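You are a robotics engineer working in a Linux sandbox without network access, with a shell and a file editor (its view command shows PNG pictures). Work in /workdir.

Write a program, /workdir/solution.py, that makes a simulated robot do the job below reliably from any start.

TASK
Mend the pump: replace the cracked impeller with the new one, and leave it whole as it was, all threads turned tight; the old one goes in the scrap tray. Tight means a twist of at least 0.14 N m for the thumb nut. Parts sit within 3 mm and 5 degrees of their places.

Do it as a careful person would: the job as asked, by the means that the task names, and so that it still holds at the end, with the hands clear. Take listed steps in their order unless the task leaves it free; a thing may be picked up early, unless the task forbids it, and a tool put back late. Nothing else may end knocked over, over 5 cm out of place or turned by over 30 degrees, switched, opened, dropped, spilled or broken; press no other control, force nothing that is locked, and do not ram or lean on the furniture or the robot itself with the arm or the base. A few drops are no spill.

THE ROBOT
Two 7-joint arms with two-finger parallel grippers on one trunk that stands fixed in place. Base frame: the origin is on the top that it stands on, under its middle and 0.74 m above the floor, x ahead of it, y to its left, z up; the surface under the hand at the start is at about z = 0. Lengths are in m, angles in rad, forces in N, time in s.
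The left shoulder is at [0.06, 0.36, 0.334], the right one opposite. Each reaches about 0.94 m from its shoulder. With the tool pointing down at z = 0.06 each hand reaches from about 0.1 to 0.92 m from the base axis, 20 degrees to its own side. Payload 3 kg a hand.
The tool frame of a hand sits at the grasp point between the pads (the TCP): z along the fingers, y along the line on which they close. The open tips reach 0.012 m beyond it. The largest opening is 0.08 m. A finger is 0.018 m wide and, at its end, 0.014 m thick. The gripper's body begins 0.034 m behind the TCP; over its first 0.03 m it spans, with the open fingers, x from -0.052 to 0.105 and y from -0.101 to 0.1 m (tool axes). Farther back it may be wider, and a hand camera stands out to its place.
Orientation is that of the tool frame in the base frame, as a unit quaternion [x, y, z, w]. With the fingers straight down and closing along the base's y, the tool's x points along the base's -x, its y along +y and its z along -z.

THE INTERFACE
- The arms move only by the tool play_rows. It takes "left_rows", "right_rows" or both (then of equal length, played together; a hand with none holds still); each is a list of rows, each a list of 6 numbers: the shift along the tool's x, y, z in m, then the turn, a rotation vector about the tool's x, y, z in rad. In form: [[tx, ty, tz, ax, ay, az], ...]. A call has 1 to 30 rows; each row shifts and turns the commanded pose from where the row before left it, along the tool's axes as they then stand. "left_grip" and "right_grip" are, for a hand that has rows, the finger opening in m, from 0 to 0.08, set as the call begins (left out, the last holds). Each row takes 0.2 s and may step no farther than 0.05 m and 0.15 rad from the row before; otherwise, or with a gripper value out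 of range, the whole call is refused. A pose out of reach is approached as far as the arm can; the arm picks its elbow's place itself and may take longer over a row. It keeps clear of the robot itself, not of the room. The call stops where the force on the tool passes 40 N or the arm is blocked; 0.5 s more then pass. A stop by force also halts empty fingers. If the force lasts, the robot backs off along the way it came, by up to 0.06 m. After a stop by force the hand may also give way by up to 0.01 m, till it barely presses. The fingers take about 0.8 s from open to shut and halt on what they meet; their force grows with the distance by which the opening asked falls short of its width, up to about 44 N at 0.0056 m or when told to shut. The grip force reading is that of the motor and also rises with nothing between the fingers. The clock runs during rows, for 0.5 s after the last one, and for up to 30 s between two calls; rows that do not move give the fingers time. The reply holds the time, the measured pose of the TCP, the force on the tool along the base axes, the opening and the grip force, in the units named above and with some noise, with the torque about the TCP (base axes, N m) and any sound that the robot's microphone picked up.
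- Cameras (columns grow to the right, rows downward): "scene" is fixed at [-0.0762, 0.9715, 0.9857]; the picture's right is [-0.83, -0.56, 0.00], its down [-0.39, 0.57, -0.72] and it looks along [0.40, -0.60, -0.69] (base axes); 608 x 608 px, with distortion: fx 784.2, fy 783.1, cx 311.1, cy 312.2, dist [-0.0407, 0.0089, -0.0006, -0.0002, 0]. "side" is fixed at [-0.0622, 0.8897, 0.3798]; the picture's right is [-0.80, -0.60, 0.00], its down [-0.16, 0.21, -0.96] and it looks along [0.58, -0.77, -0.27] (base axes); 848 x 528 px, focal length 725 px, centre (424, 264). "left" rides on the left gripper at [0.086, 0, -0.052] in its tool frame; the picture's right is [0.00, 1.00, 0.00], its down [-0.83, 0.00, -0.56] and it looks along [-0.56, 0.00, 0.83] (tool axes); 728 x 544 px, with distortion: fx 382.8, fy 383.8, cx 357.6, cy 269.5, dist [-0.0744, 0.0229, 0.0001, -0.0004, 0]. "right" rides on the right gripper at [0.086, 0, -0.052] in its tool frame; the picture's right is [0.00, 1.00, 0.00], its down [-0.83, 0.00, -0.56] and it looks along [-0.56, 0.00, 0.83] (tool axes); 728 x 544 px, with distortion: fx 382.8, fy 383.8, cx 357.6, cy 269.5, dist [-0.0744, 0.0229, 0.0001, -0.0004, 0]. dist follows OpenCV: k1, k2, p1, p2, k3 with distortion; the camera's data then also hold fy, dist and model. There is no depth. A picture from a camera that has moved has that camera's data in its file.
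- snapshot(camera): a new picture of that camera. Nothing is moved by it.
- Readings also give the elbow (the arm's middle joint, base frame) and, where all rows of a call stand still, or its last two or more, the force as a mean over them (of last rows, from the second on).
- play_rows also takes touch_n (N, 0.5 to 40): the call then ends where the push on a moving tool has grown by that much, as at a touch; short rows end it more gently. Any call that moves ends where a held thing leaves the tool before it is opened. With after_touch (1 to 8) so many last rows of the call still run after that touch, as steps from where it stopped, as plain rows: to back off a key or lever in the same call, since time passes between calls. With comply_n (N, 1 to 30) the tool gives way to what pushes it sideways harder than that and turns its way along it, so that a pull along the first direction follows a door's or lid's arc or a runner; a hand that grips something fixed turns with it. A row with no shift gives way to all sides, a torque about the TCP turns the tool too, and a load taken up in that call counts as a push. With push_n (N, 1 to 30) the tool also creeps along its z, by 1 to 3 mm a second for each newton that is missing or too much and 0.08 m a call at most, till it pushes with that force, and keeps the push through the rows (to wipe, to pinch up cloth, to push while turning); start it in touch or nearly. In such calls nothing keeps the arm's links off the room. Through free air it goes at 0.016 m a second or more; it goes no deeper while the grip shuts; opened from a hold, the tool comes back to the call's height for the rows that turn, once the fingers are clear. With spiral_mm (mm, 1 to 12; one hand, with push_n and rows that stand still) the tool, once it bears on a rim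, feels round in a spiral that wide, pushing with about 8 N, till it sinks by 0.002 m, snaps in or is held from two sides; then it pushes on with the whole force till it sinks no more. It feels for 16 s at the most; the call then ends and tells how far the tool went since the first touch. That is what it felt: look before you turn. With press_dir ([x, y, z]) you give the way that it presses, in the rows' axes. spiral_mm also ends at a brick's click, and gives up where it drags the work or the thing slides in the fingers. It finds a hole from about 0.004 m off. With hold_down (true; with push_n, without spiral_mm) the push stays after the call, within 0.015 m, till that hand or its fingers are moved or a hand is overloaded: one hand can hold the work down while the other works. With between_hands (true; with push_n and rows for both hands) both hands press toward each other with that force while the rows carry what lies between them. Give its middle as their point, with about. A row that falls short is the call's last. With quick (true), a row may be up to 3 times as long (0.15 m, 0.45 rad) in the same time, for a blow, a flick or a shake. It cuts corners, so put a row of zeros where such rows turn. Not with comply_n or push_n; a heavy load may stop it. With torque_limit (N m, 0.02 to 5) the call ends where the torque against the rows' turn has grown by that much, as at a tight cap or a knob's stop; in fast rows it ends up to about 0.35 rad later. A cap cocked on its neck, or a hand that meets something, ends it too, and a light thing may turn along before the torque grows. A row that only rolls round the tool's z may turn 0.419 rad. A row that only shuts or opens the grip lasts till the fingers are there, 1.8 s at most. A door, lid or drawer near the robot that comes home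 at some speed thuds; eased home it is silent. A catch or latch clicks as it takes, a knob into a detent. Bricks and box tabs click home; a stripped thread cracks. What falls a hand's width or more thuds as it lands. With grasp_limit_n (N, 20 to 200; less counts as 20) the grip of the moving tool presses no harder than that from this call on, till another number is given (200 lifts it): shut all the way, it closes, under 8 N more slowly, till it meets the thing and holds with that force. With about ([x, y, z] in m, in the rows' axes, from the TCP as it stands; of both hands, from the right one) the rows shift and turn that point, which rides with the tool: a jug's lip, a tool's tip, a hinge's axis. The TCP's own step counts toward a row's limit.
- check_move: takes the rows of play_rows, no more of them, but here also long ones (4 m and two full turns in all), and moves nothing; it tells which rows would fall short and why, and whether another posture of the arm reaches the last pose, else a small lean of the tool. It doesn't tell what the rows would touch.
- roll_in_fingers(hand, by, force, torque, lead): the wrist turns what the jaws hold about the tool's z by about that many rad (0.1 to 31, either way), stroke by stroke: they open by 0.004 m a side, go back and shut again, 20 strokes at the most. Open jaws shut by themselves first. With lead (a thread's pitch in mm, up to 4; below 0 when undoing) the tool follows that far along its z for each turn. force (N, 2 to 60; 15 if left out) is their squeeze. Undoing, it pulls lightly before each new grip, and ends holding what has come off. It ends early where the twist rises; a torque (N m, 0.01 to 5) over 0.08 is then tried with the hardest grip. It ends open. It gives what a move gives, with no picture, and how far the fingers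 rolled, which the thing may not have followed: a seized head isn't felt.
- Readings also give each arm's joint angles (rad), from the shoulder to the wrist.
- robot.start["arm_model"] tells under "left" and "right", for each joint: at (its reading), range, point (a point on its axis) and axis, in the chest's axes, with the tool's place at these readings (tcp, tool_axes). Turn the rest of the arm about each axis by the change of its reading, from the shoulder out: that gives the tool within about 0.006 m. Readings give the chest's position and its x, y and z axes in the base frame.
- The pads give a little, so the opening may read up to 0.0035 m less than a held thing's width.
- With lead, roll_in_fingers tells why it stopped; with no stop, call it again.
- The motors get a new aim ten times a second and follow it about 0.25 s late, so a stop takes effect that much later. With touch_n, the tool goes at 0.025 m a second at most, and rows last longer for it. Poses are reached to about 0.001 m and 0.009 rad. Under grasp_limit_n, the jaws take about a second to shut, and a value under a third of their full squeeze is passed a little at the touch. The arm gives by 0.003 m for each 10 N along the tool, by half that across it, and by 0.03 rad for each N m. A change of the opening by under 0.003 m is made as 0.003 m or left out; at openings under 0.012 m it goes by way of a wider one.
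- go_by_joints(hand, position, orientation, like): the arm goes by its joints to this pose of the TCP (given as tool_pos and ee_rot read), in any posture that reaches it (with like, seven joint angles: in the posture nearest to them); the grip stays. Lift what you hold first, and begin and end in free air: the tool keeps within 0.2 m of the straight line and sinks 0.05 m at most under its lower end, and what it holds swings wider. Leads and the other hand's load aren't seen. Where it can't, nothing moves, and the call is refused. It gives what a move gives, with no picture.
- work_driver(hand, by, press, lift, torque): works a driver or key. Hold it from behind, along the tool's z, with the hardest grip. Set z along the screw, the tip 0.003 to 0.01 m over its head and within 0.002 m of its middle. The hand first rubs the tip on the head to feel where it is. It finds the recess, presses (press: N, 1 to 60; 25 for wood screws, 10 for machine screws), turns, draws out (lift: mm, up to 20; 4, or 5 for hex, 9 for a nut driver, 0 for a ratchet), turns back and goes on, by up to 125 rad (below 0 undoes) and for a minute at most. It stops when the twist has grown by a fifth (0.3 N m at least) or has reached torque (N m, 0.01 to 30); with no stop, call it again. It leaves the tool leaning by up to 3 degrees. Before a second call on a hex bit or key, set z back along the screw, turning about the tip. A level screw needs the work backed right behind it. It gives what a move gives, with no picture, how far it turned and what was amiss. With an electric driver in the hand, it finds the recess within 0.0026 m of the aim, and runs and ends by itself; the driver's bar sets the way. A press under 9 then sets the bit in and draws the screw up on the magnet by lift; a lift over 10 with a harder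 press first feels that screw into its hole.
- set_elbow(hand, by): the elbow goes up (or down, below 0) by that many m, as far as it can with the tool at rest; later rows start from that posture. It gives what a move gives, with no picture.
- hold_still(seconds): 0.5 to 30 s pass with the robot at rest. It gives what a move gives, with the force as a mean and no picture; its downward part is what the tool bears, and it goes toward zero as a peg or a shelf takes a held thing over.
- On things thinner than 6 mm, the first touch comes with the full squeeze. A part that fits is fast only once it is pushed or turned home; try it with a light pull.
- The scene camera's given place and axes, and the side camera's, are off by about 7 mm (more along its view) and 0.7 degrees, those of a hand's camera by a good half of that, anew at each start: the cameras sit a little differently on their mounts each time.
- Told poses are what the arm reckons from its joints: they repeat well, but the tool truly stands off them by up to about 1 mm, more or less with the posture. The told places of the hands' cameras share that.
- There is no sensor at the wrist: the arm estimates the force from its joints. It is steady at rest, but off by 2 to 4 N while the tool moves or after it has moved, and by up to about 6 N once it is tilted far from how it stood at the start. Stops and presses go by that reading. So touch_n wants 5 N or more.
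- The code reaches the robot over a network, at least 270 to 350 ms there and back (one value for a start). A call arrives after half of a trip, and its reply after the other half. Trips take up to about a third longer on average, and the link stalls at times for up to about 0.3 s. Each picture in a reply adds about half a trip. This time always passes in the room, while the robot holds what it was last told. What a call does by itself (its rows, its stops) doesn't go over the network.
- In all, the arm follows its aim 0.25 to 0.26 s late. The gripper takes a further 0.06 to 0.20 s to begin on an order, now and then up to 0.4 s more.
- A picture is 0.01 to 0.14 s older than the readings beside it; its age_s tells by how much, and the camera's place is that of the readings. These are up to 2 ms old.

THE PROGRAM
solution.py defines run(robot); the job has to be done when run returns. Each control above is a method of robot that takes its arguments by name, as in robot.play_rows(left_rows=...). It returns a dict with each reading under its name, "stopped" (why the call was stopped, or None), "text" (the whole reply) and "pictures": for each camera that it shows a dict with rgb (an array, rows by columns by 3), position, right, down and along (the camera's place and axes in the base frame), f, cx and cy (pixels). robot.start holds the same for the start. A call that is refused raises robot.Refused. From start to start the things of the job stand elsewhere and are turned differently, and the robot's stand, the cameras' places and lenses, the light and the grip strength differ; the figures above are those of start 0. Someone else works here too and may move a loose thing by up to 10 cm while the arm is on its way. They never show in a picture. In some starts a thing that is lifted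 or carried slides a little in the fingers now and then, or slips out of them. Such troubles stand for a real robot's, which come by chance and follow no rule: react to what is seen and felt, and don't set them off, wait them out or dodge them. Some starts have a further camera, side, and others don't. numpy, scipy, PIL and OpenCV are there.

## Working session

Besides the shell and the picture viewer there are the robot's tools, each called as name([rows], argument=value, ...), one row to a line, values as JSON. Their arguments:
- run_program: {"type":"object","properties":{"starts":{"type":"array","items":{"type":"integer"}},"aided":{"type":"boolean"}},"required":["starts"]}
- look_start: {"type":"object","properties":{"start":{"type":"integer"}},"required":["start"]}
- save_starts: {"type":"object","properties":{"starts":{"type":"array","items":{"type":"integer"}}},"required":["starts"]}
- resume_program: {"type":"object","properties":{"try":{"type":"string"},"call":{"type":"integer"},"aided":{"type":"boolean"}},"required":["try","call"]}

Start 0 reads:
time_s: 0.0
left_tool_pos: [0.5259, 0.4614, 0.2617]
left_ee_rot: [-0.001, 1.0, -0.001, -0.001]
left_contact_force: [0.0, 0.0, 0.0]
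left_moment: [0.0, 0.0, 0.0]
left_opening: 0.0799
left_grasp_force: 0.0
left_joint angles: [-0.22, -0.117, 0.005, 2.402, 0.003, 0.859, -0.215]
left_elbow: [0.1041, 0.3691, 0.6581]
right_tool_pos: [0.4851, -0.013, 0.3073]
right_ee_rot: [0.0, 1.0, 0.0, -0.001]
right_contact_force: [0.0, 0.0, 0.0]
right_moment: [0.0, 0.0, 0.0]
right_opening: 0.0799
right_grasp_force: 0.0
right_joint angles: [0.599, 0.028, 0.087, 2.1, -0.002, 1.016, 0.688]
right_elbow: [0.1309, -0.303, 0.6481]
chest position: [-0.0, -0.0001, 0.3339]
chest axes: [[1.0, 0.0, 0.0], [0.0, 1.0, 0.0], [0.0, 0.0, 1.0]]
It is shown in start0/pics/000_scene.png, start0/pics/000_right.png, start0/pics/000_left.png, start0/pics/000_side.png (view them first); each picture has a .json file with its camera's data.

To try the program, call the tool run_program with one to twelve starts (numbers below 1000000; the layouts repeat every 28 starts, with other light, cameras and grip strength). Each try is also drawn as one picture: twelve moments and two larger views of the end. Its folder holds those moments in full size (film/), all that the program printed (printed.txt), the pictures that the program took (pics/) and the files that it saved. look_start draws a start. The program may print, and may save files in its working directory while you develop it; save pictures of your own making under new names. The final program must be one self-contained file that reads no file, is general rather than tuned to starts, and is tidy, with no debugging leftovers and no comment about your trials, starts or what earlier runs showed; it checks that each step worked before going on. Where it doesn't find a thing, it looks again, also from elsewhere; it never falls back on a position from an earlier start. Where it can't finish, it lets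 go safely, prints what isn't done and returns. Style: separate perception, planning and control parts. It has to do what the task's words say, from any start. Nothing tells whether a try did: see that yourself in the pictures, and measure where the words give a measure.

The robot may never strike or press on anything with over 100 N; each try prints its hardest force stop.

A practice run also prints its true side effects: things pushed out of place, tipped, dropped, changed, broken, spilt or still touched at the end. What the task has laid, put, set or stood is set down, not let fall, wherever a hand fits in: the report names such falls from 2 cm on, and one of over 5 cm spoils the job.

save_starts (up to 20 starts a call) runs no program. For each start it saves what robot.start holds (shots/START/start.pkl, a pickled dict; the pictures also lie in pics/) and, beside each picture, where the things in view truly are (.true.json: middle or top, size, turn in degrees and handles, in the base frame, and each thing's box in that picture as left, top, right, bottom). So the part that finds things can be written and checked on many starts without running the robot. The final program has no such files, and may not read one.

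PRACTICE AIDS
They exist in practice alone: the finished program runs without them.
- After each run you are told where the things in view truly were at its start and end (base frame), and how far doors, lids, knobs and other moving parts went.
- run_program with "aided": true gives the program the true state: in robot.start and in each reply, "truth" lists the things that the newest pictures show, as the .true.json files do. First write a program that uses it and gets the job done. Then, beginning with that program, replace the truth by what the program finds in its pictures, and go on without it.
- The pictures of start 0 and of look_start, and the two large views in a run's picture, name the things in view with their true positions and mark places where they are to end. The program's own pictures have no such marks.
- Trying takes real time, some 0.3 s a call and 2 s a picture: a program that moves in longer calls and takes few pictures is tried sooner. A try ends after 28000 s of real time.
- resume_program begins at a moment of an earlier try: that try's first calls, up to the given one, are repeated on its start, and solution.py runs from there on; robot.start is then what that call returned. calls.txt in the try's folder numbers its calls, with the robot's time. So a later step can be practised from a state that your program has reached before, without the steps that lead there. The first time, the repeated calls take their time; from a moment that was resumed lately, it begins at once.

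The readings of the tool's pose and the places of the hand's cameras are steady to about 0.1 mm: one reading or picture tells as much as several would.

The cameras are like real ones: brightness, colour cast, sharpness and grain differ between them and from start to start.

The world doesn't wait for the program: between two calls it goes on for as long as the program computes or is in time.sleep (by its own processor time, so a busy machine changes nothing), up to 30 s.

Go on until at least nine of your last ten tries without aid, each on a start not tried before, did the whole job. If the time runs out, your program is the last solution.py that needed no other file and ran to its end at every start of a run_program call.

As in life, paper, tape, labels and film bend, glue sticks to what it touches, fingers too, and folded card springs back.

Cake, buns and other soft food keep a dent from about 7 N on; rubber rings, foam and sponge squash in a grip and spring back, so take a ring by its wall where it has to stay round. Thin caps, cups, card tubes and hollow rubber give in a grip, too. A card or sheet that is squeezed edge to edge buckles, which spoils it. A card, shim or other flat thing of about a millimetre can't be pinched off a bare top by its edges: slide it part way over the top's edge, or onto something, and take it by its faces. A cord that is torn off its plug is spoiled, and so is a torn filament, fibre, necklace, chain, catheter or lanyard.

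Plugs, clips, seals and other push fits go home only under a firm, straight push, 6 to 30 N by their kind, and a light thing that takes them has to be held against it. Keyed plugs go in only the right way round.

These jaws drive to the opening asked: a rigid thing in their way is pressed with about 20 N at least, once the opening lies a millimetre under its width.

```bash
cd /workdir; ls -laR . | head -50; cat start0/pics/*.json; nproc; free -g; python3 -c "import cv2, scipy, numpy; print(cv2.__version__, scipy.__version__, numpy.__version__)"; python3 --version
```

```text
.:
total 16
drwxr-xr-x  4 agent agent 4096 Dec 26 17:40 .
drwxr-xr-x 22 root  root  4096 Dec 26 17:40 ..
drwxr-xr-x  2 agent agent 4096 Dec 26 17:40 pics
drwxr-xr-x  3 agent agent 4096 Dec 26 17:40 start0

./pics:
total 8
drwxr-xr-x 2 agent agent 4096 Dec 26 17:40 .
drwxr-xr-x 4 agent agent 4096 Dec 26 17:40 ..

./start0:
total 12
drwxr-xr-x 3 agent agent 4096 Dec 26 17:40 .
drwxr-xr-x 4 agent agent 4096 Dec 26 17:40 ..
drwxr-xr-x 2 agent agent 4096 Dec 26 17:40 pics

./start0/pics:
total 2076
drwxr-xr-x 2 agent agent   4096 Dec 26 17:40 .
drwxr-xr-x 3 agent agent   4096 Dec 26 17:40 ..
-rw-r--r-- 1 agent agent    275 Jan  1  1970 000_left.json
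-rw-r--r-- 1 agent agent 462403 Jan  1  1970 000_left.png
-rw-r--r-- 1 agent agent    276 Jan  1  1970 000_right.json
-rw-r--r-- 1 agent agent 477230 Jan  1  1970 000_right.png
-rw-r--r-- 1 agent agent    279 Jan  1  1970 000_scene.json
-rw-r--r-- 1 agent agent 581894 Jan  1  1970 000_scene.png
-rw-r--r-- 1 agent agent    200 Jan  1  1970 000_side.json
-rw-r--r-- 1 agent agent 572965 Jan  1  1970 000_side.png
{"position": [0.4399, 0.4609, 0.313], "right": [-0.0033, 1.0, -0.0034], "down": [0.8276, 0.0046, 0.5612], "along": [0.5613, -0.0009, -0.8277], "f": 382.8, "cx": 357.6, "cy": 269.5, "fy": 383.8, "dist": [-0.0744, 0.0229, 0.0001, -0.0004, 0], "model": "radial", "age_s": 0.048}{"position": [0.3982, -0.0127, 0.3593], "right": [-0.0004, 1.0, -0.002], "down": [0.8281, 0.0014, 0.5606], "along": [0.5606, -0.0015, -0.8281], "f": 382.8, "cx": 357.6, "cy": 269.5, "fy": 383.8, "dist": [-0.0744, 0.0229, 0.0001, -0.0004, 0], "model": "radial", "age_s": 0.031}{"position": [-0.0762, 0.9715, 0.9857], "right": [-0.8286, -0.5599, 0.0], "down": [-0.388, 0.5743, -0.7209], "along": [0.4036, -0.5973, -0.6931], "f": 784.2, "cx": 311.1, "cy": 312.2, "fy": 783.1, "dist": [-0.0407, 0.0089, -0.0006, -0.0002, 0], "model": "radial", "age_s": 0.042}{"position": [-0.0622, 0.8897, 0.3798], "right": [-0.7985, -0.6019, 0.0], "down": [-0.1599, 0.2121, -0.9641], "along": [0.5803, -0.7699, -0.2656], "f": 725.3, "cx": 424.0, "cy": 264.0, "age_s": 0.031}2
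               total        used        free      shared  buff/cache   available
Mem:               3           0           3           0           0           3
Swap:              0           0           0
4.12.0 1.16.1 2.3.5
Python 3.13.15
```

View /workdir/start0/pics/000_scene.png

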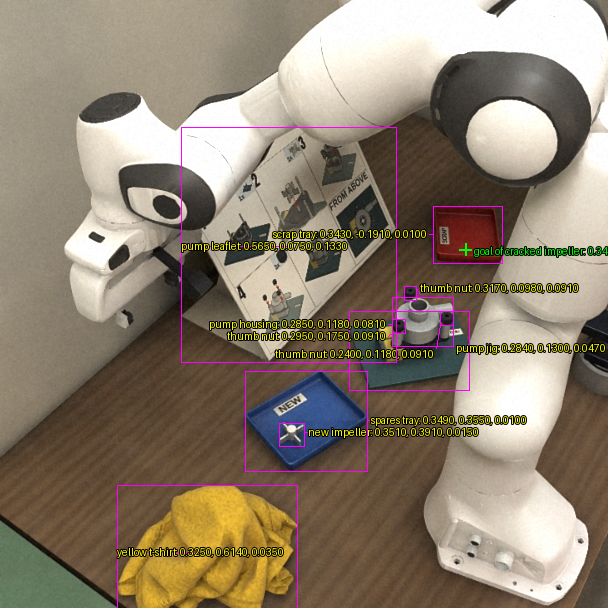

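View /workdir/start0/pics/000_right.png

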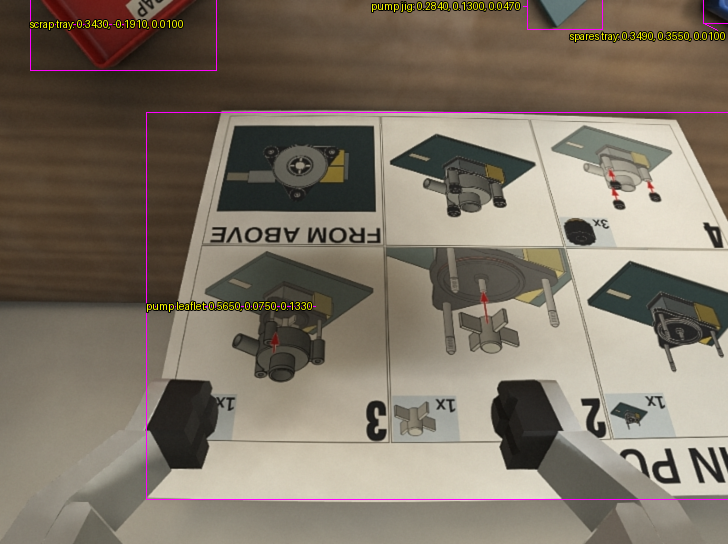

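View /workdir/start0/pics/000_left.png

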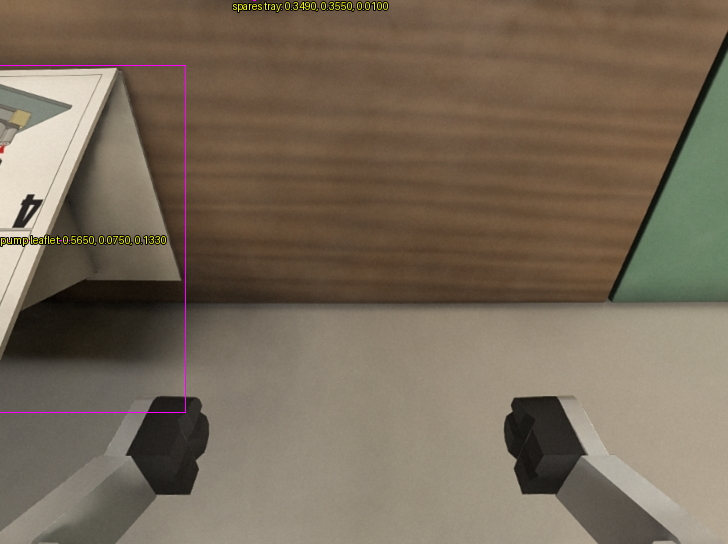

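View /workdir/start0/pics/000_side.png

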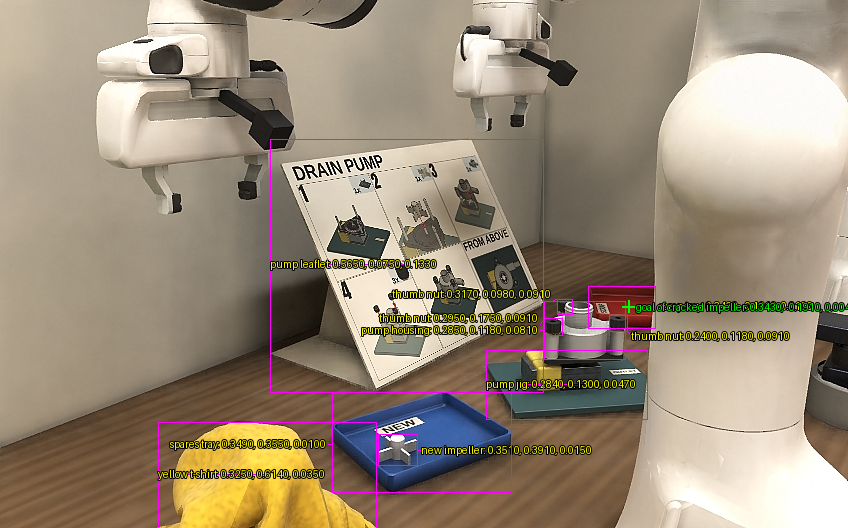

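save_starts(starts=[0,1,2,3,4,5,6,7,8,9,10,11,12,13])

```text
shots/0: start.pkl, pics/000_scene.true.json, pics/000_right.true.json, pics/000_left.true.json, pics/000_side.true.json
shots/1: start.pkl, pics/000_scene.true.json, pics/000_right.true.json, pics/000_left.true.json, pics/000_side.true.json
shots/2: start.pkl, pics/000_scene.true.json, pics/000_right.true.json, pics/000_left.true.json, pics/000_side.true.json
shots/3: start.pkl, pics/000_scene.true.json, pics/000_right.true.json, pics/000_left.true.json, pics/000_side.true.json
shots/4: start.pkl, pics/000_scene.true.json, pics/000_right.true.json, pics/000_left.true.json, pics/000_side.true.json
shots/5: start.pkl, pics/000_scene.true.json, pics/000_right.true.json, pics/000_left.true.json, pics/000_side.true.json
shots/6: start.pkl, pics/000_scene.true.json, pics/000_right.true.json, pics/000_left.true.json, pics/000_side.true.json
shots/7: start.pkl, pics/000_scene.true.json, pics/000_right.true.json, pics/000_left.true.json, pics/000_side.true.json
shots/8: start.pkl, pics/000_scene.true.json, pics/000_right.true.json, pics/000_left.true.json, pics/000_side.true.json
shots/9: start.pkl, pics/000_scene.true.json, pics/000_right.true.json, pics/000_left.true.json, pics/000_side.true.json
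shots/10: start.pkl, pics/000_scene.true.json, pics/000_right.true.json, pics/000_left.true.json, pics/000_side.true.json
shots/11: start.pkl, pics/000_scene.true.json, pics/000_right.true.json, pics/000_left.true.json, pics/000_side.true.json
shots/12: start.pkl, pics/000_scene.true.json, pics/000_right.true.json, pics/000_left.true.json, pics/000_side.true.json
shots/13: start.pkl, pics/000_scene.true.json, pics/000_right.true.json, pics/000_left.true.json, pics/000_side.true.json
```

save_starts(starts=[14,15,16,17,18,19,20,21,22,23,24,25,26,27])

```text
shots/14: start.pkl, pics/000_scene.true.json, pics/000_right.true.json, pics/000_left.true.json, pics/000_side.true.json
shots/15: start.pkl, pics/000_scene.true.json, pics/000_right.true.json, pics/000_left.true.json, pics/000_side.true.json
shots/16: start.pkl, pics/000_scene.true.json, pics/000_right.true.json, pics/000_left.true.json, pics/000_side.true.json
shots/17: start.pkl, pics/000_scene.true.json, pics/000_right.true.json, pics/000_left.true.json, pics/000_side.true.json
shots/18: start.pkl, pics/000_scene.true.json, pics/000_right.true.json, pics/000_left.true.json, pics/000_side.true.json
shots/19: start.pkl, pics/000_scene.true.json, pics/000_right.true.json, pics/000_left.true.json, pics/000_side.true.json
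shots/20: start.pkl, pics/000_scene.true.json, pics/000_right.true.json, pics/000_left.true.json, pics/000_side.true.json
shots/21: start.pkl, pics/000_scene.true.json, pics/000_right.true.json, pics/000_left.true.json, pics/000_side.true.json
shots/22: start.pkl, pics/000_scene.true.json, pics/000_right.true.json, pics/000_left.true.json, pics/000_side.true.json
shots/23: start.pkl, pics/000_scene.true.json, pics/000_right.true.json, pics/000_left.true.json, pics/000_side.true.json
shots/24: start.pkl, pics/000_scene.true.json, pics/000_right.true.json, pics/000_left.true.json, pics/000_side.true.json
shots/25: start.pkl, pics/000_scene.true.json, pics/000_right.true.json, pics/000_left.true.json, pics/000_side.true.json
shots/26: start.pkl, pics/000_scene.true.json, pics/000_right.true.json, pics/000_left.true.json, pics/000_side.true.json
shots/27: start.pkl, pics/000_scene.true.json, pics/000_right.true.json, pics/000_left.true.json, pics/000_side.true.json
```

```bash
cd /workdir; ls shots/0 shots/0/pics; cat shots/0/pics/000_scene.true.json; echo; python3 -c "
import pickle
d=pickle.load(open('shots/0/start.pkl','rb'))
for k,v in d.items():
    if k=='pictures':
        for c,p in v.items(): print(c,{a:(b if a!='rgb' else b.shape) for a,b in p.items()})
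    else: print(k,':',v)
"
```

```text
shots/0:
pics
start.pkl

shots/0/pics:
000_left.json
000_left.png
000_left.true.json
000_right.json
000_right.png
000_right.true.json
000_scene.json
000_scene.png
000_scene.true.json
000_side.json
000_side.png
000_side.true.json
{"time_s": 0.0, "things": [{"name": "pump jig", "centre": [0.284, 0.13, 0.047], "size": [0.19, 0.14, 0.093], "yaw": -134.0, "tilt": 0, "foot_top_z": [0.0, 0.093], "box": [349, 311, 469, 390]}, {"name": "pump housing", "centre": [0.285, 0.118, 0.081], "size": [0.112, 0.089, 0.054], "yaw": -134.0, "tilt": 0, "foot_top_z": [0.054, 0.108], "box": [392, 297, 453, 346]}, {"name": "new impeller", "centre": [0.351, 0.391, 0.015], "size": [0.044, 0.044, 0.021], "yaw": -109.0, "tilt": 0, "foot_top_z": [0.004, 0.025], "box": [279, 423, 304, 446]}, {"name": "thumb nut", "centre": [0.317, 0.098, 0.091], "size": [0.02, 0.019, 0.014], "yaw": -134.0, "tilt": 0, "foot_top_z": [0.084, 0.098], "box": [404, 286, 416, 300]}, {"name": "thumb nut", "centre": [0.295, 0.175, 0.091], "size": [0.02, 0.019, 0.014], "yaw": -134.0, "tilt": 0, "foot_top_z": [0.084, 0.098], "box": [392, 319, 405, 333]}, {"name": "thumb nut", "centre": [0.24, 0.118, 0.091], "size": [0.02, 0.019, 0.014], "yaw": -134.0, "tilt": 0, "foot_top_z": [0.084, 0.098], "box": [440, 311, 453, 325]}, {"name": "scrap", "top": [0.343, -0.191, 0.004], "size": [0.144, 0.114], "yaw": -61.0}, {"name": "pump leaflet", "centre": [0.565, 0.075, 0.133], "size": [0.42, 0.193, 0.265], "yaw": -90.0, "tilt": 0, "foot_top_z": [0.0, 0.265], "box": [181, 127, 396, 362]}, {"name": "spares tray", "centre": [0.349, 0.355, 0.01], "size": [0.15, 0.12, 0.02], "yaw": -109.0, "tilt": 0, "foot_top_z": [0.0, 0.02], "box": [245, 371, 367, 471]}, {"name": "yellow t-shirt", "centre": [0.325, 0.614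, 0.035], "corners": [[0.225, 0.641, 0.006], [0.262, 0.511, 0.007], [0.41, 0.575, 0.01], [0.393, 0.722, 0.004]], "top_z": 0.128, "own_corners": [[0.33, 0.694, 0.002], [0.348, 0.618, 0.001], [0.227, 0.597, 0.001], [0.398, 0.674, 0.003]], "lies_open": 0.17, "neck": [0.272, 0.522, 0.002], "box": [117, 485, 297, 618]}, {"name": "scrap tray", "centre": [0.343, -0.191, 0.01], "size": [0.15, 0.12, 0.02], "yaw": -61.0, "tilt": 0, "foot_top_z": [0.0, 0.02], "box": [433, 206, 502, 263]}]}
stopped : None
text : time_s: 0.0
left_tool_pos: [0.5259, 0.4614, 0.2617]
left_ee_rot: [-0.001, 1.0, -0.001, -0.001]
left_contact_force: [0.0, 0.0, 0.0]
left_moment: [0.0, 0.0, 0.0]
left_opening: 0.0799
left_grasp_force: 0.0
left_joint angles: [-0.22, -0.117, 0.005, 2.402, 0.003, 0.859, -0.215]
left_elbow: [0.1041, 0.3691, 0.6581]
right_tool_pos: [0.4851, -0.013, 0.3073]
right_ee_rot: [0.0, 1.0, 0.0, -0.001]
right_contact_force: [0.0, 0.0, 0.0]
right_moment: [0.0, 0.0, 0.0]
right_opening: 0.0799
right_grasp_force: 0.0
right_joint angles: [0.599, 0.028, 0.087, 2.1, -0.002, 1.016, 0.688]
right_elbow: [0.1309, -0.303, 0.6481]
chest position: [-0.0, -0.0001, 0.3339]
chest axes: [[1.0, 0.0, 0.0], [0.0, 1.0, 0.0], [0.0, 0.0, 1.0]]
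time_s : 0.0
left_tool_pos : [0.5259, 0.4614, 0.2617]
left_ee_rot : [-0.001, 1.0, -0.001, -0.001]
left_contact_force : [0.0, 0.0, 0.0]
left_moment : [0.0, 0.0, 0.0]
left_opening : 0.0799
left_grasp_force : 0.0
left_joint angles : [-0.22, -0.117, 0.005, 2.402, 0.003, 0.859, -0.215]
left_elbow : [0.1041, 0.3691, 0.6581]
right_tool_pos : [0.4851, -0.013, 0.3073]
right_ee_rot : [0.0, 1.0, 0.0, -0.001]
right_contact_force : [0.0, 0.0, 0.0]
right_moment : [0.0, 0.0, 0.0]
right_opening : 0.0799
right_grasp_force : 0.0
right_joint angles : [0.599, 0.028, 0.087, 2.1, -0.002, 1.016, 0.688]
right_elbow : [0.1309, -0.303, 0.6481]
chest position : [-0.0, -0.0001, 0.3339]
chest axes : [[1.0, 0.0, 0.0], [0.0, 1.0, 0.0], [0.0, 0.0, 1.0]]
scene {'position': array([-0.0762,  0.9715,  0.9857]), 'right': array([-0.8286, -0.5599,  0.    ]), 'down': array([-0.388 ,  0.5743, -0.7209]), 'along': array([ 0.4036, -0.5973, -0.6931]), 'f': 784.2, 'cx': 311.1, 'cy': 312.2, 'fy': 783.1, 'dist': array([-0.0407,  0.0089, -0.0006, -0.0002,  0.    ]), 'model': 'radial', 'age_s': 0.042, 'rgb': (608, 608, 3)}
right {'position': array([ 0.3982, -0.0127,  0.3593]), 'right': array([-4.e-04,  1.e+00, -2.e-03]), 'down': array([0.8281, 0.0014, 0.5606]), 'along': array([ 0.5606, -0.0015, -0.8281]), 'f': 382.8, 'cx': 357.6, 'cy': 269.5, 'fy': 383.8, 'dist': array([-0.0744,  0.0229,  0.0001, -0.0004,  0.    ]), 'model': 'radial', 'age_s': 0.031, 'rgb': (544, 728, 3)}
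left {'position': array([0.4399, 0.4609, 0.313 ]), 'right': array([-0.0033,  1.    , -0.0034]), 'down': array([0.8276, 0.0046, 0.5612]), 'along': array([ 0.5613, -0.0009, -0.8277]), 'f': 382.8, 'cx': 357.6, 'cy': 269.5, 'fy': 383.8, 'dist': array([-0.0744,  0.0229,  0.0001, -0.0004,  0.    ]), 'model': 'radial', 'age_s': 0.048, 'rgb': (544, 728, 3)}
side {'position': array([-0.0622,  0.8897,  0.3798]), 'right': array([-0.7985, -0.6019,  0.    ]), 'down': array([-0.1599,  0.2121, -0.9641]), 'along': array([ 0.5803, -0.7699, -0.2656]), 'f': 725.3, 'cx': 424.0, 'cy': 264.0, 'age_s': 0.031, 'rgb': (528, 848, 3)}
arm_model : {'left': {'at': [-0.21991, -0.11746, 0.00471, 2.40122, 0.00349, 0.85957, -0.21485], 'range': [[-2.86234, 2.86234], [-1.72788, 1.72788], [-2.86234, 2.86234], [0.10472, 3.03687], [-2.86234, 2.86234], [-0.57596, 3.12414], [-3.64774, 2.07694]], 'point': [[0.06, 0.36, 0.0], [0.06, 0.36, 0.0], [0.0239, 0.3519, 0.3139], [0.1039, 0.3694, 0.3235], [0.4404, 0.443, 0.1348], [0.4404, 0.443, 0.1348], [0.5262, 0.4618, 0.0276]], 'axis': [[0.0, 0.0, -1.0], [-0.2181, 0.9759, 0.0], [0.1143, 0.0255, -0.9931], [-0.2135, 0.977, 0.0006], [-0.7389, -0.1618, 0.6541], [-0.2156, 0.9765, -0.002], [0.0013, 0.0024, 1.0]], 'slides': [False, False, False, False, False, False, False], 'tcp': [0.526, 0.4615, -0.0724], 'tool_axes': [[-1.0, -0.0025, 0.0013], [-0.0025, 1.0, -0.0023], [-0.0013, -0.0024, -1.0]]}, 'right': {'at': [0.5983, 0.02862, 0.08692, 2.09946, -0.00209, 1.01561, 0.68696], 'range': [[-2.86234, 2.86234], [-1.72788, 1.72788], [-2.86234, 2.86234], [0.10472, 3.03687], [-2.86234, 2.86234], [-0.57596, 3.12414], [-3.64774, 2.07694]], 'point': [[0.06, -0.36, 0.0], [0.06, -0.36, 0.0], [0.0675, -0.3549, 0.3159], [0.1313, -0.3027, 0.3136], [0.4173, -0.0687, 0.1806], [0.4173, -0.0687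, 0.1806], [0.4852, -0.013, 0.0734]], 'axis': [[0.0, 0.0, 1.0], [-0.5632, 0.8263, 0.0], [0.0236, 0.0161, 0.9996], [-0.6327, 0.7744, 0.0025], [0.6565, 0.5381, -0.5287], [-0.6336, 0.7737, 0.0007], [-0.0019, -0.0007, -1.0]], 'slides': [False, False, False, False, False, False, False], 'tcp': [0.485, -0.013, -0.0266], 'tool_axes': [[-1.0, 0.0007, 0.0019], [0.0007, 1.0, -0.0007], [-0.0019, -0.0007, -1.0]]}}
```

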